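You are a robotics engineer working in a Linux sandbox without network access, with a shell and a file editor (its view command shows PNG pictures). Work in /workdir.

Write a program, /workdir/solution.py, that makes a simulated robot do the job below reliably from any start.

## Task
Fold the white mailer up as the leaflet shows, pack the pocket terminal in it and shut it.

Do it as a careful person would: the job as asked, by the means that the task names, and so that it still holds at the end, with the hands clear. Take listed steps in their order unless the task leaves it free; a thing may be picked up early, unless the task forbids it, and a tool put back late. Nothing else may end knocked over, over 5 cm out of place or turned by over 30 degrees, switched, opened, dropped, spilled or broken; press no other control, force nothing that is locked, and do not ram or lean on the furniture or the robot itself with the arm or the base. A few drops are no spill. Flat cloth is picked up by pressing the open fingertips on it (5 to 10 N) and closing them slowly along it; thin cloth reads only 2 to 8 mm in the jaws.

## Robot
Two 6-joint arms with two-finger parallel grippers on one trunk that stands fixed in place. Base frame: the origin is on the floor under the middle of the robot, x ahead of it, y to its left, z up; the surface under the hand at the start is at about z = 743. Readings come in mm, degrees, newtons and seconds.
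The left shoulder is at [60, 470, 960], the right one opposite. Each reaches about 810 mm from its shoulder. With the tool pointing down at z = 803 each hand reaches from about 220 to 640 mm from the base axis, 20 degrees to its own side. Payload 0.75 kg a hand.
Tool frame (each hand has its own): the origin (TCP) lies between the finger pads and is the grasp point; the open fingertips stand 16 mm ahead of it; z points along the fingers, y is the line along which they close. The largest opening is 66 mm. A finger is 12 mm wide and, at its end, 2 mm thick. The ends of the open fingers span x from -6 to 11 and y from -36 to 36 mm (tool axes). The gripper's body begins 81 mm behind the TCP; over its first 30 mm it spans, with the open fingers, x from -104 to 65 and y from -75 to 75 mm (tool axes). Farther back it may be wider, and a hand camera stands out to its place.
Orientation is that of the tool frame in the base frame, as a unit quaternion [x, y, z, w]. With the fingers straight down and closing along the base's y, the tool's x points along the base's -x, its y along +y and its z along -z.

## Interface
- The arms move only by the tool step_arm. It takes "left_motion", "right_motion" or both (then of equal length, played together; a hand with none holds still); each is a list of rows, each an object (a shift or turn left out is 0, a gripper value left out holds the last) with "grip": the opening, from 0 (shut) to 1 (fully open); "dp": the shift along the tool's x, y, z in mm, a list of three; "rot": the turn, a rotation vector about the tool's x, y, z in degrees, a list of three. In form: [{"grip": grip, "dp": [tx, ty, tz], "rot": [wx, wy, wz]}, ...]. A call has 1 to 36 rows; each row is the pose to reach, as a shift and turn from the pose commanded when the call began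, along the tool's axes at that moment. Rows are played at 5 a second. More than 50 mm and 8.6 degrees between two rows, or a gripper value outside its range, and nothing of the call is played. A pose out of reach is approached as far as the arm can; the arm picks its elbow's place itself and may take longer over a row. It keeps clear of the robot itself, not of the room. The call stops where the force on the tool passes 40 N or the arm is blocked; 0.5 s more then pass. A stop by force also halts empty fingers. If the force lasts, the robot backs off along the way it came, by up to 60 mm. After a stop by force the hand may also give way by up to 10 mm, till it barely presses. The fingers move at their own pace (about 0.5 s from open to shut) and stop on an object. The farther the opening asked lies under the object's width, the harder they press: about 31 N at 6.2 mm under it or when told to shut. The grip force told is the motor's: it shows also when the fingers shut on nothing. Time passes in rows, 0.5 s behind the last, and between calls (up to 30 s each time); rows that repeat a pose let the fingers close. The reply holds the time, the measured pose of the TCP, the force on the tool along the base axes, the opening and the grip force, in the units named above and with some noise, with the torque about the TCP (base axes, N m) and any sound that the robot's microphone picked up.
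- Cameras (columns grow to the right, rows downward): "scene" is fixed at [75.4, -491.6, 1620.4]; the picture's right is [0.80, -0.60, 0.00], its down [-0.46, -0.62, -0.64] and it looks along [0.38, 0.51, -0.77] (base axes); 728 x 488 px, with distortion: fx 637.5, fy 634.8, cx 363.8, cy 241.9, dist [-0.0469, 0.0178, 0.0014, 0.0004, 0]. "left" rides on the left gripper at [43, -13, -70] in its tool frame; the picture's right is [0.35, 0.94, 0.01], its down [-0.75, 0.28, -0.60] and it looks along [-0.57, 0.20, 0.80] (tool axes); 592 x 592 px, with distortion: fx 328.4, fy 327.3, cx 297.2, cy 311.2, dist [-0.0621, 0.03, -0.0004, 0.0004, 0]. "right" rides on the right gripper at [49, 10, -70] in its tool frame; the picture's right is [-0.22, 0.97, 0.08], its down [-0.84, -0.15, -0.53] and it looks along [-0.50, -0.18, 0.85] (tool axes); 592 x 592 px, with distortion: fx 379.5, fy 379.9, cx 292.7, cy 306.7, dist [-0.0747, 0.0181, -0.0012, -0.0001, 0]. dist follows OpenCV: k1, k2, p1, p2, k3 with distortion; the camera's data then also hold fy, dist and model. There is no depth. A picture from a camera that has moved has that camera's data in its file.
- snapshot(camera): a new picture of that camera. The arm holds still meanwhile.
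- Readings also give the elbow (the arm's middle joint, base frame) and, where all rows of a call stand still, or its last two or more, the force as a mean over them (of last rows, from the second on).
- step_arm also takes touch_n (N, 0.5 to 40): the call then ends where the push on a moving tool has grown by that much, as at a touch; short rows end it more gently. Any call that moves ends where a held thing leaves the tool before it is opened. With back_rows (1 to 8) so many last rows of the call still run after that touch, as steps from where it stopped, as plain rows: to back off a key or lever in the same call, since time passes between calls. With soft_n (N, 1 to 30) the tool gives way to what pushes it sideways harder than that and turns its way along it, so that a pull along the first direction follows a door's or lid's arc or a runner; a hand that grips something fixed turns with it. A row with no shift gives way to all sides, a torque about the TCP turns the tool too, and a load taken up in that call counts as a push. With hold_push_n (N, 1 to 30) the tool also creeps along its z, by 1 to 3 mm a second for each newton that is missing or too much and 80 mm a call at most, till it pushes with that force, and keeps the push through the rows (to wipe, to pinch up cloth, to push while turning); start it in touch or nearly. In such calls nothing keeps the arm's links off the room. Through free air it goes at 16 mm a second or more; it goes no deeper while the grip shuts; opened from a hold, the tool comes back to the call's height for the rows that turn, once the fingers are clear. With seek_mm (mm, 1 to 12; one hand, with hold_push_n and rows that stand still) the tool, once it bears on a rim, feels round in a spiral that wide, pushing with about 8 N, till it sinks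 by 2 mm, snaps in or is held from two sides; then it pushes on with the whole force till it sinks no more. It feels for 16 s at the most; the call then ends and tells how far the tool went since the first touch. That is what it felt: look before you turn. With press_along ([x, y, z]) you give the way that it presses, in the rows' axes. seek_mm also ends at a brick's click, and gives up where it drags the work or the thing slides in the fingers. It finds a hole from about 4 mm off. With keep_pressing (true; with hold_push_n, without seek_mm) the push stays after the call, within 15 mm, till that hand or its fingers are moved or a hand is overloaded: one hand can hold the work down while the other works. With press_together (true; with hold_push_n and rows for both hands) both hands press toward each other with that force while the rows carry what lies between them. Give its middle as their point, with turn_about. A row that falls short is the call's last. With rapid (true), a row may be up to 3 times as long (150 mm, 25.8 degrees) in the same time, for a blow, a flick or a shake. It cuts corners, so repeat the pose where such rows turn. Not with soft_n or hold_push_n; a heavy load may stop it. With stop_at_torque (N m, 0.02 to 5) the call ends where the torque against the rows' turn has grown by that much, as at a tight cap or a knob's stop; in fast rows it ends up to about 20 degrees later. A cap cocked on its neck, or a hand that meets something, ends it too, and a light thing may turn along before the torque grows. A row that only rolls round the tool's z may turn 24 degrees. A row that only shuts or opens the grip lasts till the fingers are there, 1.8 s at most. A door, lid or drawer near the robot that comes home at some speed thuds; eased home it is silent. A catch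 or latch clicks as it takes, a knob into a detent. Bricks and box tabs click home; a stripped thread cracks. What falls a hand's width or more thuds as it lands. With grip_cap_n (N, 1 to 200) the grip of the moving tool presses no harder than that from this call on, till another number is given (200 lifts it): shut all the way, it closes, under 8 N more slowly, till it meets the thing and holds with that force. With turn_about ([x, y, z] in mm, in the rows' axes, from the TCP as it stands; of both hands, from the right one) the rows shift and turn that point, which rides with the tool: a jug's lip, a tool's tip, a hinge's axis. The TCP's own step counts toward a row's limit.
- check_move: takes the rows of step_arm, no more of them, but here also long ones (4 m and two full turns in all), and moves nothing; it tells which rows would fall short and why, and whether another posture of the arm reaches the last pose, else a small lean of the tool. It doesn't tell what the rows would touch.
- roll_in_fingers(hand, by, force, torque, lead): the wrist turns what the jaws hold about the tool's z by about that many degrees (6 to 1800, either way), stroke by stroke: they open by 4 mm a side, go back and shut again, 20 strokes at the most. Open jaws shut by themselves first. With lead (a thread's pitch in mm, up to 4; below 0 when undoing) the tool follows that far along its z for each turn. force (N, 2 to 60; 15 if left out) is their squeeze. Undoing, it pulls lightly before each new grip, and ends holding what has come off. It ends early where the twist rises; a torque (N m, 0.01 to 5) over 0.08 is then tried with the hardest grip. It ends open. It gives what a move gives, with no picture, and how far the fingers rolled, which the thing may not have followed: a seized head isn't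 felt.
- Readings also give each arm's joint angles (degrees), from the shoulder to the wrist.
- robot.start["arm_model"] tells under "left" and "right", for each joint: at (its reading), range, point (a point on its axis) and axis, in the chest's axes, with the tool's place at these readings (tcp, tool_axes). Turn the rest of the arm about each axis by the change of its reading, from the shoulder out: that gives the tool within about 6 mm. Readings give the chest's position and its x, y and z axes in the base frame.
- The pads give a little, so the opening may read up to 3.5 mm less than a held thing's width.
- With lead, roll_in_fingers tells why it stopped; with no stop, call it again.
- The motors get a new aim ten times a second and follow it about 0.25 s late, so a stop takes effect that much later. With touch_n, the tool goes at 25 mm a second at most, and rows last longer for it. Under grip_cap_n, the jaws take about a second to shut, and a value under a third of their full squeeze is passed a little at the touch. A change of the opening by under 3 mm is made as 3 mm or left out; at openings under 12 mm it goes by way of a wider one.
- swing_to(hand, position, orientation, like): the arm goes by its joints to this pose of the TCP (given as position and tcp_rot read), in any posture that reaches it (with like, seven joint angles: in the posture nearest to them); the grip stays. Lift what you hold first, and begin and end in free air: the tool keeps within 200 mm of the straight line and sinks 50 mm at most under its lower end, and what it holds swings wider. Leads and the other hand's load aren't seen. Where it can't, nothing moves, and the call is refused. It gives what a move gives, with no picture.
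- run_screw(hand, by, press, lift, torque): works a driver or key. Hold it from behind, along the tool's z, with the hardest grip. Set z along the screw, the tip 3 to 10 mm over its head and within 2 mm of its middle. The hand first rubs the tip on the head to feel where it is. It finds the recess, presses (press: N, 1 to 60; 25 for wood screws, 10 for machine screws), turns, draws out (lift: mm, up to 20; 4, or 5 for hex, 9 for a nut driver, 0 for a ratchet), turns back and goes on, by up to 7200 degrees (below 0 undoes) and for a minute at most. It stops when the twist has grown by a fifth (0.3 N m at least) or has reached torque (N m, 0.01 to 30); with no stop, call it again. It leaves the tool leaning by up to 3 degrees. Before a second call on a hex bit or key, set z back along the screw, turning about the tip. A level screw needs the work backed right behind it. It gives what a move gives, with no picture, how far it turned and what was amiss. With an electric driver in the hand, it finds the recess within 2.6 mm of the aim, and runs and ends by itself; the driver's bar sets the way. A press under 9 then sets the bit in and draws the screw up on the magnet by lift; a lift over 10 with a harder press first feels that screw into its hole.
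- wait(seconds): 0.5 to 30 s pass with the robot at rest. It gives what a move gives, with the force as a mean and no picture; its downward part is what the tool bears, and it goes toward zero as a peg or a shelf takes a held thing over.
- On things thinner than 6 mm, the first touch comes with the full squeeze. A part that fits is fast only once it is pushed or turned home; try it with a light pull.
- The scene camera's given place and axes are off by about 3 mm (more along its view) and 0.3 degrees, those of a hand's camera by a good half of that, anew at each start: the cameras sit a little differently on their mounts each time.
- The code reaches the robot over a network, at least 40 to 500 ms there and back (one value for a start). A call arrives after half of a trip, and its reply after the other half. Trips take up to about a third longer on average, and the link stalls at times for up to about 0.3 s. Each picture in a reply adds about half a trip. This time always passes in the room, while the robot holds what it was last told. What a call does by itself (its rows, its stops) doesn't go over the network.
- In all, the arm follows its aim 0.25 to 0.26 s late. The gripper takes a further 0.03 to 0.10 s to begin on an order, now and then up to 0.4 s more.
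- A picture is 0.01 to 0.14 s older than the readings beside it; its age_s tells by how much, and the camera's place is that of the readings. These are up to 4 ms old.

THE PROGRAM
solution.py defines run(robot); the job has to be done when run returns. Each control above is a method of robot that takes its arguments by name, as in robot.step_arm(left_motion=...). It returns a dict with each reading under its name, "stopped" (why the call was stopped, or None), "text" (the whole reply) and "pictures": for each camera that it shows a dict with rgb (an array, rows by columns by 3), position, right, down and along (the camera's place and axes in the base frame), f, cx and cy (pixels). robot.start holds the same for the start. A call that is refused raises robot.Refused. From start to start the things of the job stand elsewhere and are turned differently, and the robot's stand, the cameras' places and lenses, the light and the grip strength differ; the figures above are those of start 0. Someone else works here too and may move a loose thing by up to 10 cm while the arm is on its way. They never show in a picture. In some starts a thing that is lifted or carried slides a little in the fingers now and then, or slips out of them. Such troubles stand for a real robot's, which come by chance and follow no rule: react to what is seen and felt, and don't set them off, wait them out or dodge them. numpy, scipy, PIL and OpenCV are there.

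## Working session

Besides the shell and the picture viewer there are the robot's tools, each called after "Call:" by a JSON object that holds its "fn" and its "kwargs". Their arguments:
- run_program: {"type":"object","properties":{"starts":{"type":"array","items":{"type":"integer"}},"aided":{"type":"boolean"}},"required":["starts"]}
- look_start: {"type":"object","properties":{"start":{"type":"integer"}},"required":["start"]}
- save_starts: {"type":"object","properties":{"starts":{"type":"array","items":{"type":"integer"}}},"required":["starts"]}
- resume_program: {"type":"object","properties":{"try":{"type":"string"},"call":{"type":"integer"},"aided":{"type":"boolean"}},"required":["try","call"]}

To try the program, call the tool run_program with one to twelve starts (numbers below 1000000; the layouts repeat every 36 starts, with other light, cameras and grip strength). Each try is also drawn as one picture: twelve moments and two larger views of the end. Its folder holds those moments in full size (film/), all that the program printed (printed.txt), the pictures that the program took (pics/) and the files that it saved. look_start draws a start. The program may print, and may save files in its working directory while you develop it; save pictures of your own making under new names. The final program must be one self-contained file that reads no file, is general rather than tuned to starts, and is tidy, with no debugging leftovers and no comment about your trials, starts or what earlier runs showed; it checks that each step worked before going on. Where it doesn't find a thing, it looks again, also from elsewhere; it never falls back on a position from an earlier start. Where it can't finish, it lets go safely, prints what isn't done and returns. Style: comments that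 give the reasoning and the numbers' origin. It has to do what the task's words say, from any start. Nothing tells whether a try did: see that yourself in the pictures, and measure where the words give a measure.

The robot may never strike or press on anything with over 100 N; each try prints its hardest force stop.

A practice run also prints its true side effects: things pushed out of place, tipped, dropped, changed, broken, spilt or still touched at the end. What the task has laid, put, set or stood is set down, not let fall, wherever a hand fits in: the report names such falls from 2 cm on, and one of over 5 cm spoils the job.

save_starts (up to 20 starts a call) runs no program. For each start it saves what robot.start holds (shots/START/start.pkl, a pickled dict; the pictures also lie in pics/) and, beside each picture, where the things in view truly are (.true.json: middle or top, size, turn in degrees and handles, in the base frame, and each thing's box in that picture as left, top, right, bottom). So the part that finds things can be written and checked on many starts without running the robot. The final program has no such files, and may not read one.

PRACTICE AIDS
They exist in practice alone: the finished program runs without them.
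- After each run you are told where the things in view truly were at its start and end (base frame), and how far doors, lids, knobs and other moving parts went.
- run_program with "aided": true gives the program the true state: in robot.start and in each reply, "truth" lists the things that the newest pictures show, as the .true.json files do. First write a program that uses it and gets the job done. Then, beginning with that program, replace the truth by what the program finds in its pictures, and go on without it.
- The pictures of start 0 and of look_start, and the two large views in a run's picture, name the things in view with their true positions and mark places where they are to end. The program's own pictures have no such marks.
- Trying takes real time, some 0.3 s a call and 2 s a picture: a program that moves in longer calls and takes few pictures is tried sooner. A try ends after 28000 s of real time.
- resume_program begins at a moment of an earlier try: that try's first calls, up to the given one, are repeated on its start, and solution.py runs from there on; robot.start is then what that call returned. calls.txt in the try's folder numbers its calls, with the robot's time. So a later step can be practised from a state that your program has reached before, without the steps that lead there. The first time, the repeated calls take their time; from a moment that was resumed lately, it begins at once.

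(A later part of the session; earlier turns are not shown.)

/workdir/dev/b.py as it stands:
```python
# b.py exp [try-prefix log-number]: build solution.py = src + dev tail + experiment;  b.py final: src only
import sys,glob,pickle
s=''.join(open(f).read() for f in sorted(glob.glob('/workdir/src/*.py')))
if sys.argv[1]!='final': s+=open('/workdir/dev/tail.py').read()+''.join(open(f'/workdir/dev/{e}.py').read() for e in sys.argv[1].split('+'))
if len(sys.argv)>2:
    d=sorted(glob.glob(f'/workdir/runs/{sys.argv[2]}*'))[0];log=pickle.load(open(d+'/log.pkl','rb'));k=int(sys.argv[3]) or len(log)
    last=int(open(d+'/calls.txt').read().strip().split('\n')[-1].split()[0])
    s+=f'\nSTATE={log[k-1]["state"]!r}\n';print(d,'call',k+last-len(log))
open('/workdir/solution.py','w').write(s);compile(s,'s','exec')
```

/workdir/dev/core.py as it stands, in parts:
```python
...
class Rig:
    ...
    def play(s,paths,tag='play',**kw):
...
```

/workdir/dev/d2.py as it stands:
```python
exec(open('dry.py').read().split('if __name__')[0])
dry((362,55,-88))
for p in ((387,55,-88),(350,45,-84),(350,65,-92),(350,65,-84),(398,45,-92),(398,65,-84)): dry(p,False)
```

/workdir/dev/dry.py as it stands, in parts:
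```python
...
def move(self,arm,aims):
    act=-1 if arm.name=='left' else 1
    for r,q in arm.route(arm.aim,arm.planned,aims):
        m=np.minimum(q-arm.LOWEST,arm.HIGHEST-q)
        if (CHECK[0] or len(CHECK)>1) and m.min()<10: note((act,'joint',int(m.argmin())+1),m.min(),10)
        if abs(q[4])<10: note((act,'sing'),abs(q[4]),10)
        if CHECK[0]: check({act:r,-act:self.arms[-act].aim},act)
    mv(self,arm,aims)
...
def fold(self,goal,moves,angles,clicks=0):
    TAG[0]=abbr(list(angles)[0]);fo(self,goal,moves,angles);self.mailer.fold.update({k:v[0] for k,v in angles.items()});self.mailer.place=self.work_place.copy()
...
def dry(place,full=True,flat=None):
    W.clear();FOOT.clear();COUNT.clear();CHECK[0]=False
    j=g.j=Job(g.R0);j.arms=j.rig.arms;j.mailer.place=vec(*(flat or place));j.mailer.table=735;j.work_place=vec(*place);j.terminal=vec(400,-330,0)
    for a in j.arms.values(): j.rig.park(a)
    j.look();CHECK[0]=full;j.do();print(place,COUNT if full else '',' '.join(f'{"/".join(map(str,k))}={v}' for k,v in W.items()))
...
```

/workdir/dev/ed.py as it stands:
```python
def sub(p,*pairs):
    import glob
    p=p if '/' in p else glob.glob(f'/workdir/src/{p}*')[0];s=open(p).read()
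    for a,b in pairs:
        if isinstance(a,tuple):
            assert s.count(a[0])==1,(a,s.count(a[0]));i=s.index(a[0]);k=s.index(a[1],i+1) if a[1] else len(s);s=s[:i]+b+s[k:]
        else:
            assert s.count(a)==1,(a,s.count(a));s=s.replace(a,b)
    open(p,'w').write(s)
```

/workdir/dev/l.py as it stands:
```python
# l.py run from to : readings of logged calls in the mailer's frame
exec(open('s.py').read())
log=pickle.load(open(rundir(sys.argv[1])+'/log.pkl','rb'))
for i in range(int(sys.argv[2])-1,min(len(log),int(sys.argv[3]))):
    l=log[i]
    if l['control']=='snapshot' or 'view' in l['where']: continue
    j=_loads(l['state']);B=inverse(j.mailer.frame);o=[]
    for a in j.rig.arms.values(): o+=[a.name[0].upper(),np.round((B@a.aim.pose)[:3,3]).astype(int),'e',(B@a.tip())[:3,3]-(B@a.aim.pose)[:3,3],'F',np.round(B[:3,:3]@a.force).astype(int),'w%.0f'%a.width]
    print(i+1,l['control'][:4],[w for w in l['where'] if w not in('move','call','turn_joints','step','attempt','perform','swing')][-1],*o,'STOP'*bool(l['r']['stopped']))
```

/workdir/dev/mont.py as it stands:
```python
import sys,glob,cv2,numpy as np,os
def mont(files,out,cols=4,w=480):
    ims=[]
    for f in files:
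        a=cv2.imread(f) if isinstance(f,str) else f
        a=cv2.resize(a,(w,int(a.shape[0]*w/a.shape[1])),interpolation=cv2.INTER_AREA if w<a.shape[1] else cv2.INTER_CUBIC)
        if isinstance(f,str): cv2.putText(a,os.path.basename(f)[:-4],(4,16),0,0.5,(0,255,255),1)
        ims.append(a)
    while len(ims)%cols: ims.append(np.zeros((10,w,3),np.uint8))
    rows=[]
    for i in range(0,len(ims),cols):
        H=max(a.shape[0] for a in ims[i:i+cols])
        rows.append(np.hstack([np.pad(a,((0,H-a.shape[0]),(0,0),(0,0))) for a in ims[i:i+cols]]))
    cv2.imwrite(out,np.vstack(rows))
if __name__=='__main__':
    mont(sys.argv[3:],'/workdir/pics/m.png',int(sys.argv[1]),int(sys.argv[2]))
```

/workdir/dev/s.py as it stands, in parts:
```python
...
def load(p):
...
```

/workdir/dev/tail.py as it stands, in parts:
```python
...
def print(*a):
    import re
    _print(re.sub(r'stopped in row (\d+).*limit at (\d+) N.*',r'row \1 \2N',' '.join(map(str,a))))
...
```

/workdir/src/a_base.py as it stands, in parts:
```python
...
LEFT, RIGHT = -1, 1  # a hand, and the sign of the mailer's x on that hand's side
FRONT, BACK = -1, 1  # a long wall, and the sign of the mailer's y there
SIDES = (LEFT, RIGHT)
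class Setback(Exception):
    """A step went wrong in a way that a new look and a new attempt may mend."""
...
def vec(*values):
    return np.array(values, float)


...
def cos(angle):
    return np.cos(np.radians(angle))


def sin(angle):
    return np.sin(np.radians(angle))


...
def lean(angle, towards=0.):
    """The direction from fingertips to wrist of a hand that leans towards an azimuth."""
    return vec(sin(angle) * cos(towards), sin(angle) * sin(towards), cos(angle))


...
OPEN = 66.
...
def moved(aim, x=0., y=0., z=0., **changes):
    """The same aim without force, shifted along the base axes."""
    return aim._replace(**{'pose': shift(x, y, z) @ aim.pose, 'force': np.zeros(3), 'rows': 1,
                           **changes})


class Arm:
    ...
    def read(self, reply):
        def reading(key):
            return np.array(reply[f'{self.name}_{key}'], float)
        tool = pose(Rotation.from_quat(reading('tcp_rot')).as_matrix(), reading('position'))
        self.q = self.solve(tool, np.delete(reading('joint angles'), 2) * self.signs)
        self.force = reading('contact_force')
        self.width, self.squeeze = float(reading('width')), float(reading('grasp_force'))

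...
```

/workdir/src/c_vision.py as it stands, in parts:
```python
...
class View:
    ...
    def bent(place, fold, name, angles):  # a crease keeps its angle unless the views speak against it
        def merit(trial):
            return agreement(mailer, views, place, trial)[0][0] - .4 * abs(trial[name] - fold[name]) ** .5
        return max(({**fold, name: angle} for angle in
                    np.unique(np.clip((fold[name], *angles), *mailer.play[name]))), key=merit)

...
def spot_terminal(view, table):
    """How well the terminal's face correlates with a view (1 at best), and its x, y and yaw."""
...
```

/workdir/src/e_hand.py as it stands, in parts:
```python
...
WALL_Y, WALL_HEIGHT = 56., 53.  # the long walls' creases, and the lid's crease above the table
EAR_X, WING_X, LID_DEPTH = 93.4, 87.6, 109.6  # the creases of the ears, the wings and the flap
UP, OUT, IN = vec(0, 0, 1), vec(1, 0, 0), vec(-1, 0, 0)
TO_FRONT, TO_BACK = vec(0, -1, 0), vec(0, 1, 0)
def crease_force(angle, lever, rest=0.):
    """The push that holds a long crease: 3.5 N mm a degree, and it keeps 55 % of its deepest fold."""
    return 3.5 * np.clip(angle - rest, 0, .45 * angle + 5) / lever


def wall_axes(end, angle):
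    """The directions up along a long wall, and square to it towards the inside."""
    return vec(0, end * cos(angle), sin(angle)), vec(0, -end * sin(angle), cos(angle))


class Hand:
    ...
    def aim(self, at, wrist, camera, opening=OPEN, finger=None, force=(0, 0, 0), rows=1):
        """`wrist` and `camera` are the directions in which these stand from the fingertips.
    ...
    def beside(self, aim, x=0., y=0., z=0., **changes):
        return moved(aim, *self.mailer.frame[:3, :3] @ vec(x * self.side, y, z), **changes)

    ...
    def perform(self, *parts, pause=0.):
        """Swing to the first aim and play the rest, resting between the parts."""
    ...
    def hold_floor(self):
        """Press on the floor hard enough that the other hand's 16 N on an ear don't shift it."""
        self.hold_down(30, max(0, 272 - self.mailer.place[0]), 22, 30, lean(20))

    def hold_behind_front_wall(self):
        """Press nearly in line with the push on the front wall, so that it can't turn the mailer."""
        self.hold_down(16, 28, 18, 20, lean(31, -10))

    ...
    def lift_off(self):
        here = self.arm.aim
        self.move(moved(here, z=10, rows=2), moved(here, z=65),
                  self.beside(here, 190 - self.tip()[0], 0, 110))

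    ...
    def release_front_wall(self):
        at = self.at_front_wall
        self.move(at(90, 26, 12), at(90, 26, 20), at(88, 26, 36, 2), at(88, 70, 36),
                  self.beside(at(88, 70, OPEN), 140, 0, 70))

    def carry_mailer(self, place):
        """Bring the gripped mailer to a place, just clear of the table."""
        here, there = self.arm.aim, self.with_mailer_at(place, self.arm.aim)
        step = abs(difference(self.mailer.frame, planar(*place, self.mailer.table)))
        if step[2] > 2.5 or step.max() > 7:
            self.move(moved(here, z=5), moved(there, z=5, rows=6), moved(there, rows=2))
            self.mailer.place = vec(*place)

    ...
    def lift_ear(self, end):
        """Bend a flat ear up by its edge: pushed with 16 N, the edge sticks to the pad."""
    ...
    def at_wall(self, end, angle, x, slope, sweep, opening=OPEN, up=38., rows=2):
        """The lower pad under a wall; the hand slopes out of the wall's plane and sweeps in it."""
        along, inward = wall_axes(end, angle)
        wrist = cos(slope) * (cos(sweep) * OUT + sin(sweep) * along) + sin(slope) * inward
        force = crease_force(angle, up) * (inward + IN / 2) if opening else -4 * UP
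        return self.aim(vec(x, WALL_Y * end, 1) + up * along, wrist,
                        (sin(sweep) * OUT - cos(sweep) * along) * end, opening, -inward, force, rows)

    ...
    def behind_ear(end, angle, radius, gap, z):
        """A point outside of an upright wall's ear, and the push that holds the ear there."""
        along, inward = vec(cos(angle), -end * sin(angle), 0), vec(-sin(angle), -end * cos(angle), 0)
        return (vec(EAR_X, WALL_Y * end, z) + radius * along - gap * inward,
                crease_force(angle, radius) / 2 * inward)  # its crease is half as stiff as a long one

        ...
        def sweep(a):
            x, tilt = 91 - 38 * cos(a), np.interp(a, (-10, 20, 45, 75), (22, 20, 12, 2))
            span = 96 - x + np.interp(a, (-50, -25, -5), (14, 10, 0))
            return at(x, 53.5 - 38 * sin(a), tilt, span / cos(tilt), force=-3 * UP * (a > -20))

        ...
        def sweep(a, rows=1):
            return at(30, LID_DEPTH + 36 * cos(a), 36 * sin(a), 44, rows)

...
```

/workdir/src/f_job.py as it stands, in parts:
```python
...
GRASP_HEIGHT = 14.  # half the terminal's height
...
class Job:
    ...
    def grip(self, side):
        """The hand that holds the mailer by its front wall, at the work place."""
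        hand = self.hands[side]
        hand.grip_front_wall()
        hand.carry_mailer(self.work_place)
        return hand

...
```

View /workdir/pics/m.png

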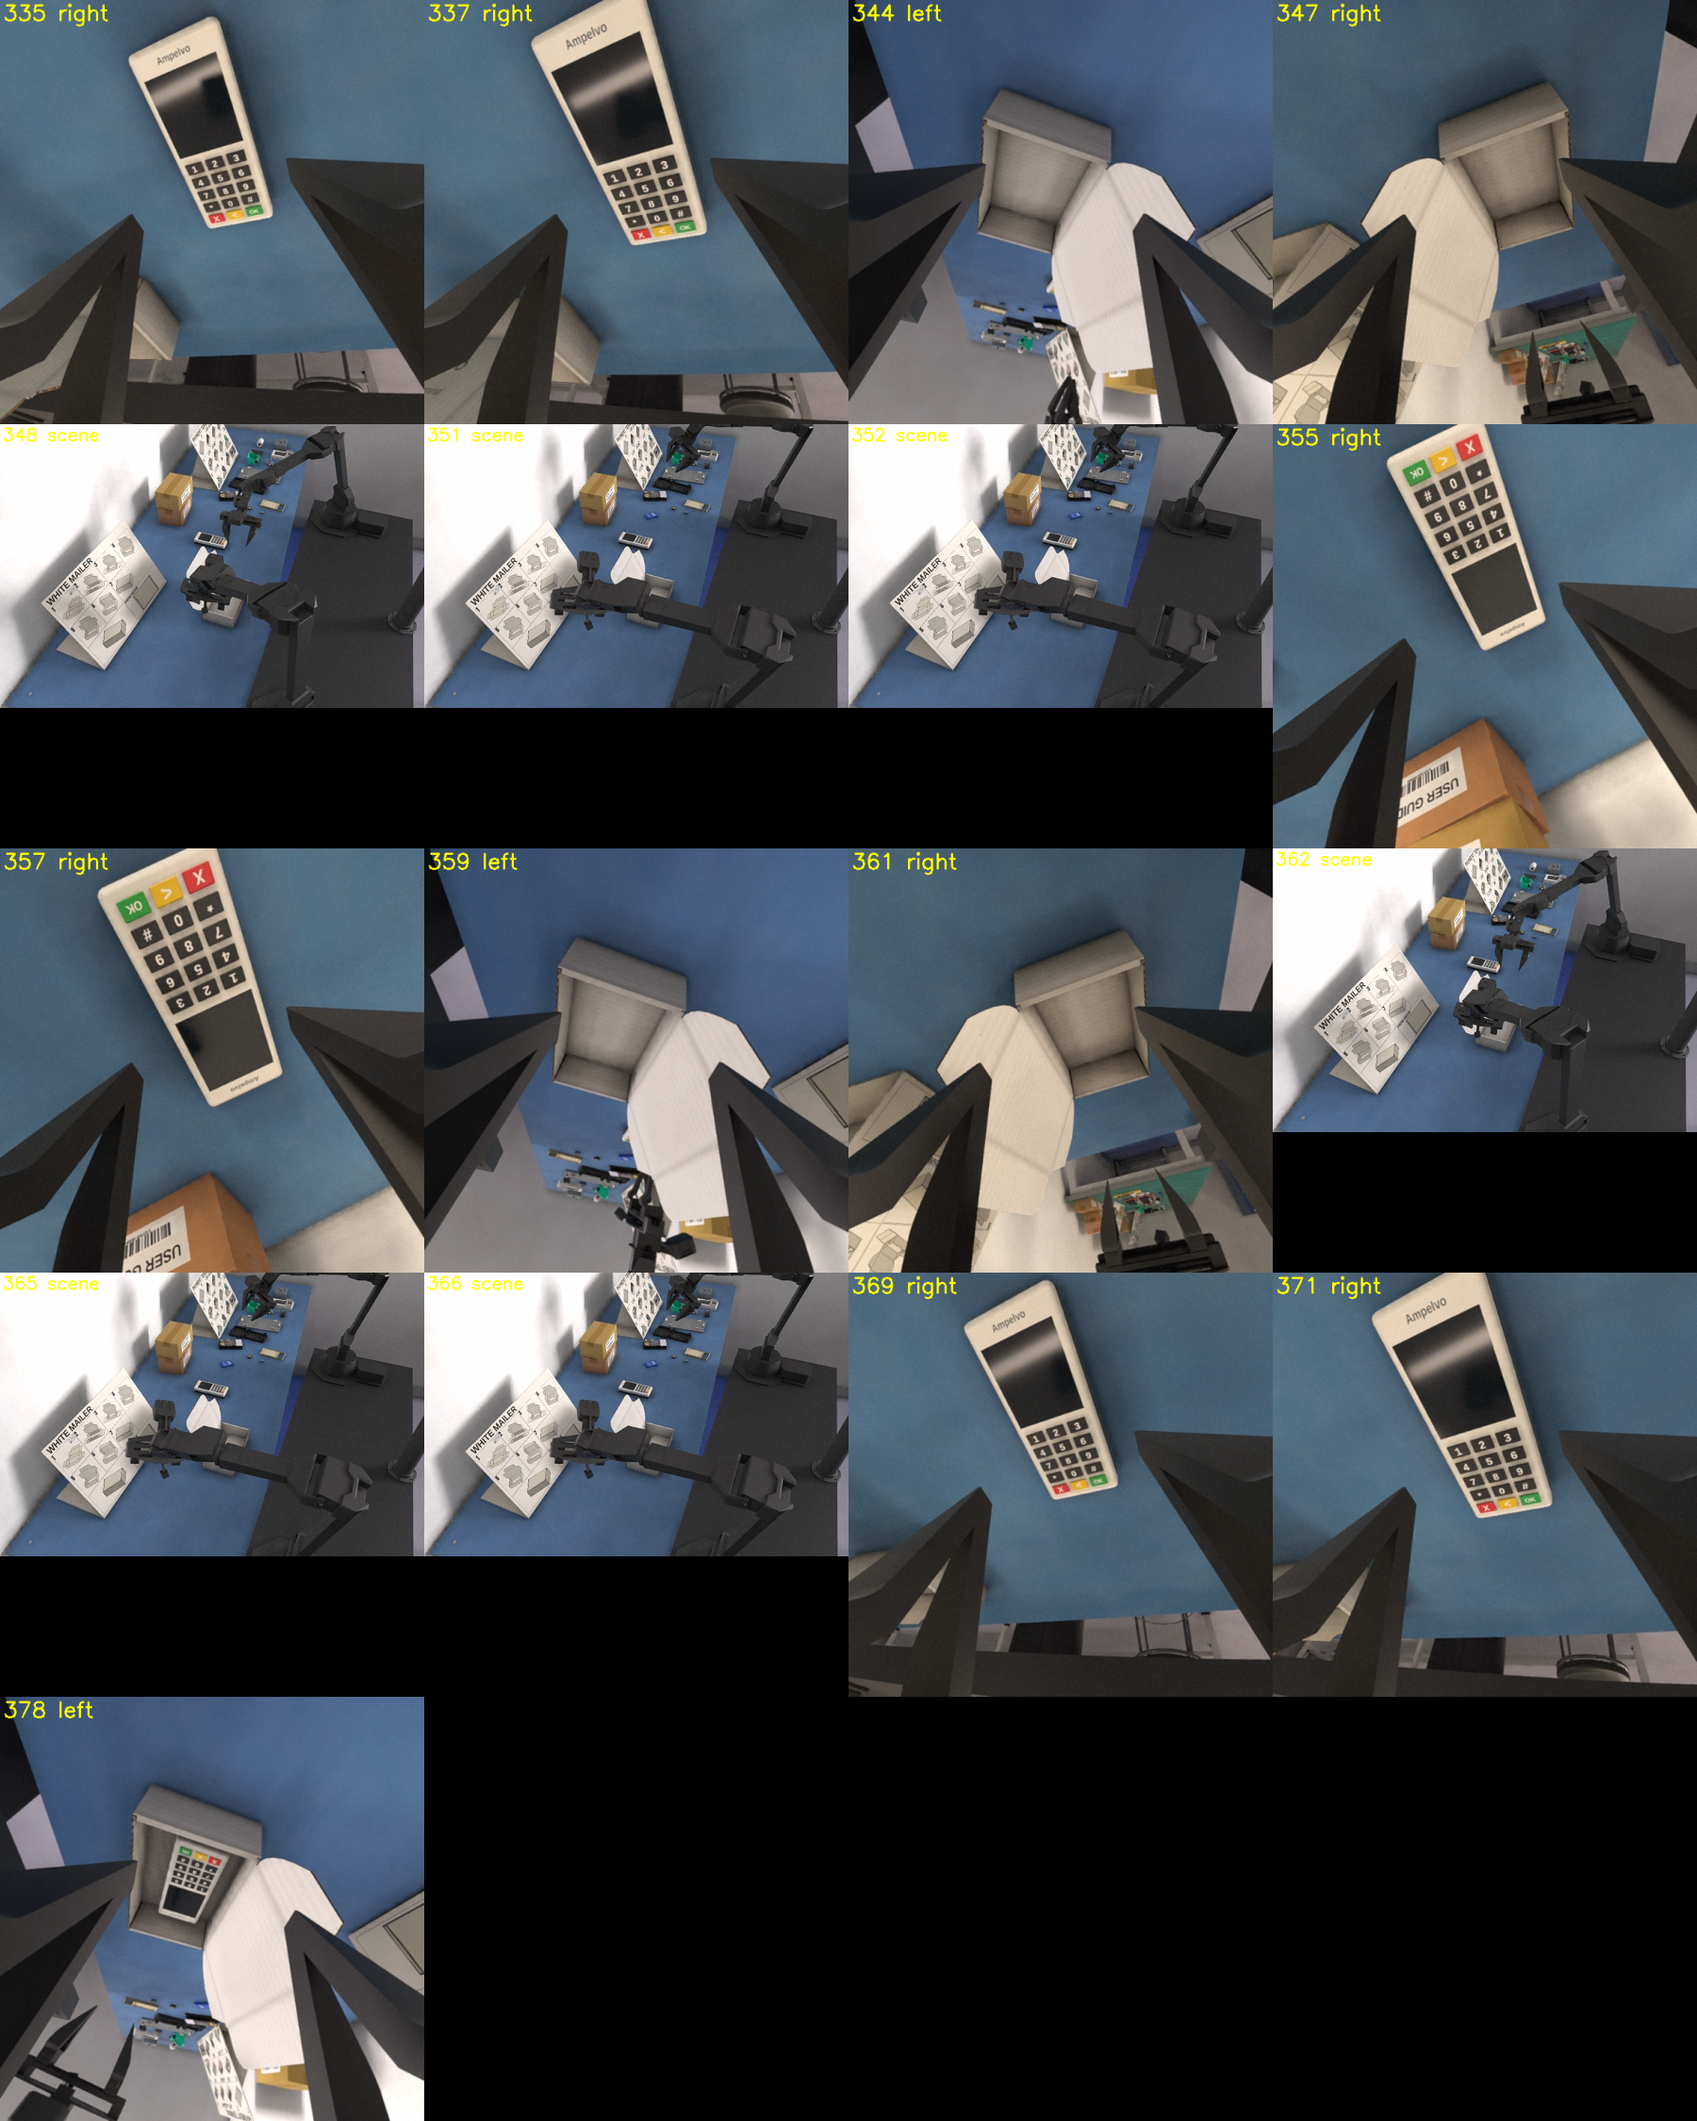

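```bash
cd /workdir/dev; cat > ts.py <<'E'
exec(open('s.py').read())
for n,v,T,j,w in load(sys.argv[1]):
    if int(sys.argv[2])<=n<=int(sys.argv[3]) and ('carry_terminal' in w or 'find_terminal' in w):
        v=v();sc,p=spot_terminal(v,j.mailer.table);t=T.get('pocket terminal',{});print(n,v.arm.name,'%.2f'%sc,p,t.get('centre'),t.get('yaw'))
E
python ts.py 066_start4 328 380; python ts.py 066_start2 28 60; python l.py 066_start2 36 39
```

```text
330 scene 0.58 [ 582. -201.    0.] [577.0, -193.0, 748.0] -89.0
332 right 0.82 [ 586. -198.    1.] [577.0, -193.0, 748.0] -89.0
335 right 0.81 [ 577. -198.    1.] [577.0, -193.0, 748.0] -89.0
337 right 0.81 [ 577. -198.    1.] [577.0, -193.0, 748.0] -89.0
351 scene 0.66 [ 552. -256.    0.] [547.0, -248.0, 748.0] -88.0
352 scene 0.66 [ 552. -256.    0.] [547.0, -248.0, 748.0] -88.0
355 right 0.82 [ 550. -254.    1.] [547.0, -248.0, 748.0] -88.0
357 right 0.50 [ 537. -254.    1.] [547.0, -248.0, 748.0] -88.0
365 scene 0.66 [ 552. -256.    0.] [547.0, -248.0, 748.0] -88.0
366 scene 0.67 [ 552. -256.    0.] [547.0, -248.0, 748.0] -88.0
369 right 0.82 [ 548. -253.    1.] [547.0, -248.0, 748.0] -88.0
371 right 0.82 [ 548. -253.    1.] [547.0, -248.0, 748.0] -88.0
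28 scene 0.76 [ 389. -123.   60.] [385.0, -125.0, 754.0] -30.0
31 right 0.80 [ 385. -127.   60.] [385.0, -125.0, 754.0] -30.0
33 right 0.80 [ 385. -128.   60.] [385.0, -125.0, 754.0] -30.0
37 scene 0.60 [ 423. -148.   68.] [419.0, -151.0, 753.0] -21.0
40 right 0.88 [ 422. -153.   69.] [419.0, -151.0, 753.0] -21.0
43 right 0.83 [ 419. -154.   69.] [419.0, -151.0, 753.0] -21.0
45 right 0.83 [ 419. -154.   69.] [419.0, -151.0, 753.0] -21.0
52 scene 0.51 [ 533. -237.   90.] [529.0, -239.0, 753.0] 0.0
54 right 0.62 [ 535. -244.   90.] [529.0, -239.0, 753.0] 0.0
36 swin park L [-180  236  316] e [ 0.1 -0.1  0. ] F [-2 -1  0] w66 R [378 -70  45] e [ 161.4 -195.6  250.1] F [2 2 1] w0 
```

```bash
cd /workdir/dev; python - <<'E'
from ed import sub
sub('e',(("    def at_wall(self","    def crease_back_wall"),'''    def at_wall(self, end, x, angle, slope, sweep, opening=OPEN, up=38., rows=2):
        """The lower pad under a wall; the hand slopes out of the wall's plane and sweeps in it."""
        along, inward = wall_axes(end, angle)
        wrist = cos(slope) * (cos(sweep) * OUT + sin(sweep) * along) + sin(slope) * inward
        force = crease_force(angle, up) * inward if opening else -4 * UP
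        return self.aim(vec(x, WALL_Y * end, 1) + up * along, wrist,
                        (sin(sweep) * OUT - cos(sweep) * along) * end, opening, -inward, force, rows)

    def raise_wall(self, end, holder, place, clearance):
        """Slide a finger under the lifted ear, lever the wall up, pinch it and fold it over.

        A fingertip that rubs forward on the table jams, so it stays `clearance` above it. One that
        rubs forward under the ear folds the ear instead, so it rises 9 mm short of the crease.
        """
        at, near = partial(self.at_wall, end), EAR_X + 9
        # The wall's angle, with the hand's slope and sweep.
        levering = {BACK: ((18, 35, 5), (32, 28, 10), (46, 18, 18), (60, 0, 29)),
                    FRONT: ((18, 38, 4), (32, 35, 10), (46, 28, 20), (60, 17, 32), (76, 0, 45))}[end]
        angle, *grip = levering[-1]
        route = [*[moved(at(x, 0, 40, 0, up=up), z=clearance + z, rows=2) for x, up, z in (
                     (190, 24, 80), (158, 24, 12), (155, 24, 1), (138, 27, 1), (120, 33, 2),
                     (near, 38, 2))],
                 *[at(near, *row) for row in levering],
                 *[at(near, angle, *grip, opening, rows=1) for opening in (55, 44, 33, 22, 13)],
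                 at(79, angle, *grip, 13, rows=3), at(79, angle, *grip, 0, rows=3)]
        # Beyond 116 degrees the pinching finger would meet the floor.
        folding = [at(79, 116, *grip, 0, rows=10), at(79, max(angle, 66), *grip, 0, rows=6)]
        self.swing(*route, *folding)
        self.move(*route)
        self.check_pinch()
        holder.lift_off()
        self.move(*folding)
        self.carry_mailer(place)
        ajar = moved(self.arm.aim, opening=50, rows=3)
        self.move(ajar, self.beside(ajar, 85, 0, 20), self.beside(ajar, 130, 0, 80, opening=OPEN))

    def crease_front_wall(self, deepest):
        """Push the raised wall far over with the outer pad of open jaws, and ease it back."""
        rest = np.clip(self.mailer.fold['wall', FRONT], 40, 85)

        def at(angle, gap=0., rows=2):
            along, inward = wall_axes(FRONT, angle)
            return self.aim(vec(40, -WALL_Y, 1) + 38 * along - (2 + gap) * inward, lean(35), IN, 34,
                            TO_FRONT, crease_force(angle, 38, rest) * inward * (gap == 0), rows)

        # The pad rises more than the wall's edge does, or friction would hold the edge down.
        astride = moved(at(90, 52 * cos(rest) + 8), z=52 * sin(rest) - 58, rows=2)
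        clear = moved(at(90, 14), z=35)
        self.perform([self.beside(astride, 130, 0, 100), moved(astride, z=45), astride,
                      *map(at, np.linspace(90, deepest, 7))],
                     [*map(at, (135, 120, 105)), at(90, 2), at(90, 14, 4), clear,
                      self.beside(clear, 130, 0, 70, opening=OPEN)], pause=2)

'''),
("""    def swing(self, *aims):""",'''    def check_pinch(self):
        if self.arm.width < .4:  # the jaws read 1 mm on the card
            raise Setback(f'the {self.arm.name} hand has missed the card')

    def swing(self, *aims):'''),
("""at(90, 26, 0, 3)])
""","""at(90, 26, 0, 3)])
        self.check_pinch()
"""),
(("    def fold_front_ear","        before, after = at(-25, 25)"),'''    def at_front_ear(self, angle, gap=12.):
        """Upright fingers beside a front ear; they are 12 mm thick at the height of its top."""
        point, force = self.behind_ear(FRONT, angle, 34, gap, 28)
        return self.aim(point, lean(12), IN, 0, None, force * (gap == 12), 2)

    def straighten_front_ear(self, deepest):
        at = self.at_front_ear
        before = at(self.mailer.fold['ear', self.side, FRONT], -25)
        self.perform([self.beside(before, 40, 0, 110), moved(before, z=40), before, at(0, -12),
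                      at(deepest, -12), at(0, -20), self.beside(at(0, -20), 40, 0, 110)])

    def fold_front_ear(self, deepest):
        at = self.at_front_ear
'''),
("""                      at(22, 0, 3)])
""","""                      at(22, 0, 3)])
        self.check_pinch()
"""),
("44 if a < 100 else 33 * sin(a) + 4, 2)","44 if a < 100 else 40 * sin(a), 2)"))
sub('f',("""        worker, holder = self.hands[-end], self.hands[end]
        holder.hold_floor()
        worker.lift_ear(end)
""","""        side = -end if self.mailer.fold['ear', -end, end] < 42 else end  # a steeper ear won't lift
        worker, holder = self.hands[side], self.hands[-side]
        holder.hold_floor()
        if self.mailer.fold['ear', side, end] < 18:
            worker.lift_ear(end)
"""),
(("    def crease_front_wall","    def crease_back_wall"),'''    def straighten_front_ear(self, side, attempt):
        """An ear that points inwards would prop the front wall up on the side flap."""
        holder = self.grip(-side)
        self.hands[side].straighten_front_ear(-25 - 8 * attempt)
        holder.release_front_wall()

    def crease_front_wall(self, attempt):
        self.hands[RIGHT].hold_behind_front_wall()
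        self.hands[LEFT].crease_front_wall(152 + 4 * attempt)
        self.hands[RIGHT].lift_off()

'''),
("155 + 5 * attempt","min(170 + 10 * attempt, 180)"),("(90, 83)})\n        self.fold('lower","(92, 86)})\n        self.fold('lower"),
("""        self.fold('standing the front""","""        lifted = max(SIDES, key=lambda side: self.mailer.fold['ear', side, FRONT])
        self.fold('straightening the lifted ear', partial(self.straighten_front_ear, lifted),
                  {('ear', lifted, FRONT): (-6, 4), ('wall', FRONT): (60, 35)})
        self.fold('standing the front"""),
("""        for back in (90, 60):
            hand.move(at(self.terminal, GRASP_HEIGHT, OPEN, 2, back))
""","""        for _ in range(2):
            hand.move(at(self.terminal, GRASP_HEIGHT, OPEN, 2, 95))
"""))
E
python d2.py; cat > d3.py <<'E'
exec(open('dry.py').read().split('if __name__')[0])
rw=Job.raise_wall
def r(self,end,a): self.mailer.fold['ear',-end,end]=50;rw(self,end,a);self.mailer.fold['ear',-end,end]=0;self.mailer.fold['ear',end,end]=15
Job.raise_wall=r
dry((362,55,-88),flat=(300,55,-88))
for p in ((387,55,-88),(350,45,-84),(350,65,-92)): dry(p,False)
E
python d3.py; python b.py x
```

```text
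(362, 55, -88) {'swing_to': 86, 'step_arm': 122, 'wait': 6} where/-1/cam/table=10 where/cam/d405=19 where/-1/rail/plat=14
(387, 55, -88)  
(350, 45, -84)  FAIL/fold_front_ear/LFE=l
(350, 65, -92)  
(350, 65, -84)  FAIL/fold_front_ear/LFE=l
(398, 45, -92)  FAIL/crease_back_wall/BW=l FAIL/back_up/L=l
(398, 65, -84)  
(362, 55, -88) {'swing_to': 86, 'step_arm': 123, 'wait': 6} where/1/cam/table=10 where/cam/d405=19 where/-1/rail/plat=14
(387, 55, -88)  
(350, 45, -84)  FAIL/raise_wall/FW=l FAIL/fold_front_ear/LFE=l
(350, 65, -92)  
```

Call:
{"fn": "run_program", "kwargs": {"starts": [2,4,6], "aided": true}}

```text
start 2: the program ran to its end; ended at 331 s after 174 calls; force stops 0; side effects: none; picture: runs/067_start2/film.png
truly, at the start (base frame, mm): white mailer middle [354.0, 124.0, 741.0], turned -56.0 degrees; pocket terminal middle [385.0, -125.0, 754.0], turned -30.0 degrees; white mailer inside top [357.0, 126.0, 742.0], turned -56.0 degrees; white mailer right front ear middle [354.0, -18.0, 741.0], turned to -0.0 degrees (shut 90.0, open 0.0); white mailer left back ear middle [354.0, 267.0, 741.0], turned to 0.0 degrees (shut 90.0, open 0.0); white mailer front wall middle [287.0, 78.0, 741.0], turned to 0.0 degrees (shut 90.0, open 0.0); white mailer left lid wing middle [430.0, 306.0, 741.0], turned to 0.0 degrees (shut 90.0, open 0.0); white mailer back wall middle [422.0, 171.0, 741.0], turned to -0.0 degrees (shut 90.0, open 0.0); white mailer left outer wall middle [285.0, 225.0, 741.0], turned to -0.0 degrees (shut 90.0, open 0.0); white mailer right outer wall middle [423.0, 24.0, 741.0], turned to -0.0 degrees (shut 90.0, open 0.0); white mailer left wall top middle [269.0, 248.0, 741.0], turned to -0.0 degrees (shut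 90.0, open 0.0); white mailer right wall top middle [439.0, 0.0, 741.0], turned to -0.0 degrees (shut 90.0, open 0.0); white mailer lid middle [488.0, 216.0, 741.0], turned to 0.0 degrees (shut 90.0, open 0.0); white mailer left inner wall middle [253.0, 271.0, 741.0], turned to -0.0 degrees (shut 90.0, open 0.0); white mailer right inner wall middle [455.0, -23.0, 741.0], turned to -0.0 degrees (shut 90.0, open 0.0); white mailer left front ear middle [221.0, 176.0, 741.0], turned to 0.0 degrees (shut 90.0, open 0.0)
truly, at the end (base frame, mm): white mailer middle [350.0, 50.0, 741.0], turned -84.0 degrees; pocket terminal middle [529.0, -239.0, 753.0], turned 0.0 degrees; white mailer inside top [354.0, 50.0, 742.0], turned -84.0 degrees; white mailer right inner wall middle [368.0, -128.0, 741.0], turned to 0.0 degrees (shut 90.0, open 0.0); white mailer right wall top middle [365.0, -100.0, 741.0], turned to -0.0 degrees (shut 90.0, open 0.0); white mailer right outer wall middle [362.0, -72.0, 741.0], turned to 0.0 degrees (shut 90.0, open 0.0); white mailer right back ear middle [442.0, -60.0, 741.0], turned to 0.0 degrees (shut 90.0, open 0.0); white mailer right front ear middle [282.0, -76.0, 741.0], turned to 0.0 degrees (shut 90.0, open 0.0); white mailer left inner wall middle [333.0, 227.0, 741.0], turned to 0.0 degrees (shut 90.0, open 0.0); white mailer left back ear middle [420.0, 158.0, 764.0], turned to 71.8 degrees (shut 90.0, open 0.0); white mailer left wall top middle [335.0, 199.0, 741.0], turned to 0.0 degrees (shut 90.0, open 0.0); white mailer left outer wall middle [338.0, 171.0, 741.0], turned to 0.0 degrees (shut 90.0, open 0.0); white mailer left lid wing middle [504.0, 172.0, 741.0], turned to 0.1 degrees (shut 90.0, open 0.0); white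 mailer right lid wing middle [525.0, -40.0, 741.0], turned to 0.0 degrees (shut 90.0, open 0.0); white mailer back wall middle [432.0, 58.0, 741.0], turned to 0.0 degrees (shut 90.0, open 0.0); white mailer front wall middle [269.0, 41.0, 741.0], turned to 0.0 degrees (shut 90.0, open 0.0)
truly, parts that move: white mailer right front ear turns from 90 (shut) to 0 (open) degrees: -0 at the start, -0 to -0 on the way, 0 at the end; white mailer left back ear turns from 90 (shut) to 0 (open) degrees: 0 at the start, 0 to 126.7 on the way, 71.8 at the end; white mailer front wall turns from 90 (shut) to 0 (open) degrees: 0 at the start, 0 to 0 on the way, 0 at the end; white mailer left lid wing turns from 90 (shut) to 0 (open) degrees: 0 at the start, 0 to 0.1 on the way, 0.1 at the end; white mailer back wall turns from 90 (shut) to 0 (open) degrees: -0 at the start, -0.1 to -0 on the way, 0 at the end; white mailer left outer wall turns from 90 (shut) to 0 (open) degrees: -0 at the start, -0 to -0 on the way, 0 at the end; white mailer right outer wall turns from 90 (shut) to 0 (open) degrees: -0 at the start, -0 to -0 on the way, 0 at the end; white mailer left wall top turns from 90 (shut) to 0 (open) degrees: -0 at the start, -0 to -0 on the way, 0 at the end
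27 cal [358.3 122.7 -56. ] [ 4.3 -1.3] -1.3 7
47 T [358 123 -56] q88   
56 T [351  54 -80] q83   
65 T [353  48 -85] q84   
93 cal [353.2  47.7 -84.8] [ 4.2 -2.3] -1.3 20
raising the long walls: the left hand has missed the card
115 T [354  47 -85] q85 LBE=-30(64)  
raising the long walls: the left hand has missed the card
137 T [354  47 -85] q84 LBE=-30(70)  
raising the long walls: the left hand has missed the card
159 T [354  47 -85] q84 LBE=-30(72)  
raising the long walls: the left hand has missed the card
174 UNFINISHED raising the long walls
cpu 23

start 4: the program ran to its end; ended at 260 s after 159 calls; force stops 0; side effects: none; picture: runs/067_start4/film.png
truly, at the start (base frame, mm): white mailer middle [351.0, 109.0, 735.0], turned -82.0 degrees; pocket terminal middle [511.0, -162.0, 748.0], turned -94.0 degrees; white mailer inside top [355.0, 110.0, 736.0], turned -82.0 degrees; aerial frame middle [365.0, -620.0, 739.0], turned -94.0 degrees; stripe reader middle [400.0, -545.0, 738.0], turned -62.0 degrees; round speaker middle [465.0, -556.0, 738.0], turned -50.0 degrees; lower shell middle [528.0, -740.0, 746.0], turned -94.0 degrees; white mailer left back ear middle [413.0, 238.0, 735.0], turned to 0.0 degrees (shut 90.0, open 0.0); white mailer left outer wall middle [333.0, 230.0, 735.0], turned to 0.0 degrees (shut 90.0, open 0.0); white mailer left wall top middle [329.0, 258.0, 735.0], turned to 0.0 degrees (shut 90.0, open 0.0); white mailer left inner wall middle [325.0, 286.0, 735.0], turned to 0.0 degrees (shut 90.0, open 0.0); white mailer left lid wing middle [499.0, 239.0, 735.0], turned to 0.0 degrees (shut 90.0, open 0.0); tested board middle [585.0, -616.0, 754.0], turned -67.0 degrees; white mailer back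 wall middle [432.0, 121.0, 735.0], turned to -0.0 degrees (shut 90.0, open 0.0); white mailer left front ear middle [254.0, 214.0, 735.0], turned to -0.0 degrees (shut 90.0, open 0.0); board rest middle [585.0, -616.0, 741.0], turned -67.0 degrees
truly, at the end (base frame, mm): white mailer middle [303.0, 59.0, 735.0], turned -81.0 degrees; pocket terminal middle [579.0, -193.0, 748.0], turned -91.0 degrees; white mailer inside top [307.0, 59.0, 736.0], turned -81.0 degrees; white mailer left inner wall middle [274.0, 235.0, 735.0], turned to -0.0 degrees (shut 90.0, open 0.0); white mailer left wall top middle [278.0, 207.0, 735.0], turned to -0.0 degrees (shut 90.0, open 0.0); white mailer left outer wall middle [283.0, 179.0, 735.0], turned to 0.0 degrees (shut 90.0, open 0.0); white mailer left back ear middle [366.0, 172.0, 758.0], turned to 70.4 degrees (shut 90.0, open 0.0); white mailer left front ear middle [204.0, 162.0, 735.0], turned to 0.0 degrees (shut 90.0, open 0.0); white mailer right inner wall middle [331.0, -117.0, 735.0], turned to -0.0 degrees (shut 90.0, open 0.0); white mailer right back ear middle [398.0, -28.0, 758.0], turned to 70.3 degrees (shut 90.0, open 0.0); white mailer right wall top middle [327.0, -89.0, 735.0], turned to -0.0 degrees (shut 90.0, open 0.0); white mailer right outer wall middle [322.0, -62.0, 735.0], turned to 0.0 degrees (shut 90.0, open 0.0); white mailer right lid wing middle [483.0, -20.0, 735.0], turned to 0.0 degrees (shut 90.0, open 0.0); white mailer left lid wing middle [448.0, 191.0, 735.0], turned to 0.0 degrees (shut 90.0, open 0.0); white mailer back wall middle [384.0, 72.0, 735.0], turned to -0.0 degrees (shut 90.0, open 0.0); white mailer front wall middle [222.0, 46.0, 735.0], turned to 0.0 degrees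 (shut 90.0, open 0.0)
truly, parts that move: white mailer left back ear turns from 90 (shut) to 0 (open) degrees: 0 at the start, 0 to 131.5 on the way, 70.4 at the end; white mailer left outer wall turns from 90 (shut) to 0 (open) degrees: 0 at the start, 0 to 0 on the way, 0 at the end; white mailer left wall top turns from 90 (shut) to 0 (open) degrees: 0 at the start, 0 to 0 on the way, -0 at the end; white mailer left inner wall turns from 90 (shut) to 0 (open) degrees: 0 at the start, 0 to 0 on the way, -0 at the end; white mailer left lid wing turns from 90 (shut) to 0 (open) degrees: 0 at the start, 0 to 0 on the way, 0 at the end; white mailer back wall turns from 90 (shut) to 0 (open) degrees: -0 at the start, -0 to -0 on the way, -0 at the end; white mailer left front ear turns from 90 (shut) to 0 (open) degrees: -0 at the start, -0 to -0 on the way, 0 at the end; white mailer right inner wall turns from 90 (shut) to 0 (open) degrees: 0 at the start, 0 to 0 on the way, -0 at the end
27 cal [350.8 106.3 -81.8] [-0.2 -2.7] -2.4 7
45 T [351 107 -82] q86   
54 T [301  53 -81] q82   
82 cal [302.6  54.  -81.4] [ 1.6 -3. ] -4.0 20
raising the long walls: the left hand has missed the card
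104 T [304  53 -82] q75 LBE=37(65) RFE=5  
raising the long walls: the left hand has missed the card
124 T [304  53 -82] q80 LBE=69  
raising the long walls: the right hand has missed the card
146 T [305  54 -81] q78 RBE=39(70)  
raising the long walls: the right hand has missed the card
159 UNFINISHED raising the long walls
cpu 19

start 6: the program ran to its end; ended at 280 s after 168 calls; force stops 0; side effects: none; picture: runs/067_start6/film.png
truly, at the start (base frame, mm): white mailer middle [319.0, 235.0, 735.0], turned -118.0 degrees; pocket terminal middle [417.0, -48.0, 748.0], turned -93.0 degrees; white mailer inside top [322.0, 233.0, 736.0], turned -118.0 degrees; white mailer right inner wall middle [236.0, 77.0, 735.0], turned to 0.0 degrees (shut 90.0, open 0.0); white mailer right back ear middle [335.0, 93.0, 735.0], turned to 0.0 degrees (shut 90.0, open 0.0); white mailer right wall top middle [249.0, 102.0, 735.0], turned to 0.0 degrees (shut 90.0, open 0.0); white mailer right outer wall middle [262.0, 127.0, 735.0], turned to 0.0 degrees (shut 90.0, open 0.0); white mailer right lid wing middle [416.0, 64.0, 735.0], turned to 0.0 degrees (shut 90.0, open 0.0); white mailer right front ear middle [193.0, 168.0, 735.0], turned to -0.0 degrees (shut 90.0, open 0.0); white mailer left wall top middle [389.0, 368.0, 735.0], turned to 0.0 degrees (shut 90.0, open 0.0); white mailer left front ear middle [302.0, 376.0, 735.0], turned to -0.0 degrees (shut 90.0, open 0.0); white mailer left outer wall middle [375.0, 343.0, 735.0], turned to 0.0 degrees (shut 90.0, open 0.0); white mailer left inner wall middle [402.0, 393.0, 735.0], turned to 0.0 degrees (shut 90.0, open 0.0); white mailer back wall middle [392.0, 197.0, 735.0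], turned to -0.0 degrees (shut 90.0, open 0.0); white mailer lid middle [463.0, 159.0, 735.0], turned to -0.0 degrees (shut 90.0, open 0.0); white mailer left back ear middle [445.0, 302.0, 735.0], turned to 0.0 degrees (shut 90.0, open 0.0)
truly, at the end (base frame, mm): white mailer middle [292.0, 77.0, 735.0], turned -88.0 degrees; pocket terminal middle [573.0, -201.0, 748.0], turned -92.0 degrees; white mailer inside top [296.0, 77.0, 736.0], turned -88.0 degrees; white mailer left inner wall middle [285.0, 255.0, 735.0], turned to 0.0 degrees (shut 90.0, open 0.0); white mailer left wall top middle [286.0, 227.0, 735.0], turned to 0.0 degrees (shut 90.0, open 0.0); white mailer left outer wall middle [287.0, 198.0, 735.0], turned to 0.0 degrees (shut 90.0, open 0.0); white mailer left back ear middle [368.0, 182.0, 758.0], turned to 69.6 degrees (shut 90.0, open 0.0); white mailer left front ear middle [207.0, 191.0, 735.0], turned to 0.0 degrees (shut 90.0, open 0.0); white mailer right inner wall middle [299.0, -101.0, 735.0], turned to -0.0 degrees (shut 90.0, open 0.0); white mailer right back ear middle [376.0, -22.0, 758.0], turned to 69.0 degrees (shut 90.0, open 0.0); white mailer right wall top middle [298.0, -74.0, 735.0], turned to -0.0 degrees (shut 90.0, open 0.0); white mailer right outer wall middle [297.0, -45.0, 735.0], turned to 0.0 degrees (shut 90.0, open 0.0); white mailer right lid wing middle [461.0, -24.0, 735.0], turned to 0.0 degrees (shut 90.0, open 0.0); white mailer left lid wing middle [453.0, 190.0, 735.0], turned to 0.0 degrees (shut 90.0, open 0.0); white mailer front wall middle [210.0, 73.0, 735.0], turned to 0.0 degrees (shut 90.0, open 0.0); white mailer back wall middle [374.0, 80.0, 735.0], turned to -0.0 degrees (shut 90.0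, open 0.0)
truly, parts that move: white mailer right inner wall turns from 90 (shut) to 0 (open) degrees: 0 at the start, 0 to 0 on the way, -0 at the end; white mailer right back ear turns from 90 (shut) to 0 (open) degrees: 0 at the start, 0 to 119.3 on the way, 69 at the end; white mailer right wall top turns from 90 (shut) to 0 (open) degrees: 0 at the start, 0 to 0 on the way, -0 at the end; white mailer right outer wall turns from 90 (shut) to 0 (open) degrees: 0 at the start, 0 to 0.1 on the way, 0 at the end; white mailer right lid wing turns from 90 (shut) to 0 (open) degrees: 0 at the start, 0 to 0 on the way, 0 at the end; white mailer right front ear turns from 90 (shut) to 0 (open) degrees: -0 at the start, -0 to 0.1 on the way, 0.1 at the end; white mailer left wall top turns from 90 (shut) to 0 (open) degrees: 0 at the start, 0 to 0 on the way, 0 at the end; white mailer left front ear turns from 90 (shut) to 0 (open) degrees: -0 at the start, -0 to -0 on the way, 0 at the end
27 cal [ 322.4  234.3 -117.2] [ 3.4 -0.7] 1.2 7
45 T [ 322  235 -117] q90   
54 T [292 117 -97] q86   
63 T [292  69 -89] q83   
91 cal [292.9  71.9 -89.1] [4.9 1.9] -1.5 20
raising the long walls: the left hand has missed the card
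113 T [294  71 -90] q81 LBE=35(64)  
raising the long walls: the left hand has missed the card
133 T [294  71 -90] q86 LBE=70  
raising the long walls: the right hand has missed the card
155 T [295  76 -88] q81 RBE=39(68)  
raising the long walls: the right hand has missed the card
168 UNFINISHED raising the long walls
cpu 22
```

```bash
cd /workdir/dev; python - <<'E'
from ed import sub
sub('e',(("    def raise_wall(self","        self.swing(*route, *folding)"),'''    def raise_wall(self, end, holder, place):
        """Slide a finger under the lifted ear, lever the wall up, pinch it and fold it over.

        A fingertip that rubs forward on the table jams, and one that is over 5 mm up only folds the
        ear. So it touches down just short of the crease, and goes under the wall as it rises.
        """
        at = partial(self.at_wall, end)
        levering = {BACK: ((85, 17, 34, 4), (82, 30, 28, 10), (80, 45, 18, 18), (80, 60, 0, 29)),
                    FRONT: ((85, 17, 38, 3), (80, 30, 35, 10), (78, 45, 28, 20), (78, 60, 17, 32),
                            (78, 76, 0, 45))}[end]
        x, angle, *grip = levering[-1]
        route = [moved(at(190, 0, 40, 0, up=24), z=80), moved(at(158, 0, 40, 0, up=24), z=15),
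                 moved(at(155, 0, 40, 0, up=24), z=4.5, rows=3),
                 moved(at(138, 0, 40, 0, up=27), z=4.5, rows=2),
                 moved(at(108, 0, 40, 0, up=41), z=6, rows=3, force=UP),
                 moved(at(102, 0, 40, 0, up=41), rows=3, force=-2.5 * UP),
                 at(90, 5, 39, 0, up=41, rows=4), *[at(*row, rows=3) for row in levering],
                 *[at(x, angle, *grip, opening, rows=1) for opening in (55, 44, 33, 22, 12)],
                 at(x, angle, *grip, 0, rows=3)]
        # Beyond 116 degrees the pinching finger would meet the floor.
        folding = [at(x, 116, *grip, 0, rows=10), at(x, max(angle, 66), *grip, 0, rows=6)]
'''),
("* inward if opening else","* (inward + IN / 2) if opening else"),
("""for a in (35, 65)], at(140, 70, rows=2), at(190, 110)])""","""for a in (30, 48)], at(150, 45, rows=2), at(190, 110)])"""))
sub('f',("def raise_wall(self, end, attempt)","def raise_wall(self, end, _)"),(", 3 + attempt)",")"),("end] < 18:","end] < 15:"),
("""partial(self.raise_wall, end), {('wall', end): (55, 35)})""","""partial(self.raise_wall, end),
                      {('wall', end): (55, 35), **{('ear', side, end): (1, -45) for side in SIDES}})"""))
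sub('c',("""            low, high = sorted((mailer.fold[name], expected[name]))
            fold = bent(place, fold, name, np.arange(low - 20, high + 21, 4))
""","""            fold = bent(place, fold, name, np.arange(*mailer.play[name], 4))
"""),
("matched, length, bare = 0, 1, 0","matched, length, bare = 0, 1, 3 * (face[:, 2] < -3).sum()"),
("A face loses where the picture shows table.","A face loses where table shows, or above it."))
E
sed -i 's/A face loses where table shows, or above it\./A face loses under the table, or where table shows./' ../src/c_vision.py; cat te.py | head -30; python te.py 067_start2 066_start4; python b.py x
```

```text
# te.py runs... : sequential replay of all looks through the current tracker, errors only
exec(open('tk.py').read().split("if __name__")[0])
def replay(runs):
    m=None;out=[];t0=time.process_time();Q=[]
    for r in runs.split('+'):
        r,_,upto=r.partition(':')
        log=pickle.load(open(rundir(r)+'/log.pkl','rb'));clicks=[i for i,l in enumerate(log) if 'click' in l['r']['text']];nl=0
        for G in looks(r):
            n=G[-1][0];j=G[-1][3]
            if upto and n>int(upto): break
            if m is None: m=Mailer(j.mailer.place,j.mailer.table)
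            m.place=j.mailer.place;m.table=j.mailer.table
            while nl<len(clicks) and clicks[nl]<n: m.lock((1,-1)[nl]);nl+=1
            T={};[T.update(x[2]) for x in G];tf=true_folds(T);views=[x[1]() for x in G]
            ok=track(m,views,j.expected);e=m.place-fine_place(T)-j.offset if 'white mailer' in T else np.zeros(3)
            Q.append(agreement(m,views,m.place,m.fold)[1][0])
            bad=' '.join(f'{abbr(k)}={m.fold[k]:.0f}({a:.0f})' for k,a in tf.items() if abs(a-m.fold[k])>7)
            if bad or not ok or abs(e).max()>2.5: out.append(f'{n}{"" if ok else " LOST"} {e if abs(e).max()>2.5 else ""} {bad}')
    return f'{runs} n={len(Q)} q {min(Q):.2f}..{max(Q):.2f} {time.process_time()-t0:.0f}s: '+' | '.join(out)
if __name__=='__main__':
    import multiprocessing as mp
    with mp.Pool(2) as p:
        for o in p.imap(replay,sys.argv[1:]): print(o)
067_start2 n=6 q 0.82..0.88 8s: 115  LBE=38(64)
066_start4 n=35 q 0.74..0.86 73s: 174  FW=104(87) LFE=0(-28) RFE=-2(-28) | 187  RFE=-2(-28) | 203  LFE=0(-28) RFE=-3(-28) | 217  LFE=0(-28) RFE=-3(-28) | 467  RIW=90(83) | 472  RIW=90(83) | 475  RIW=90(83)
```

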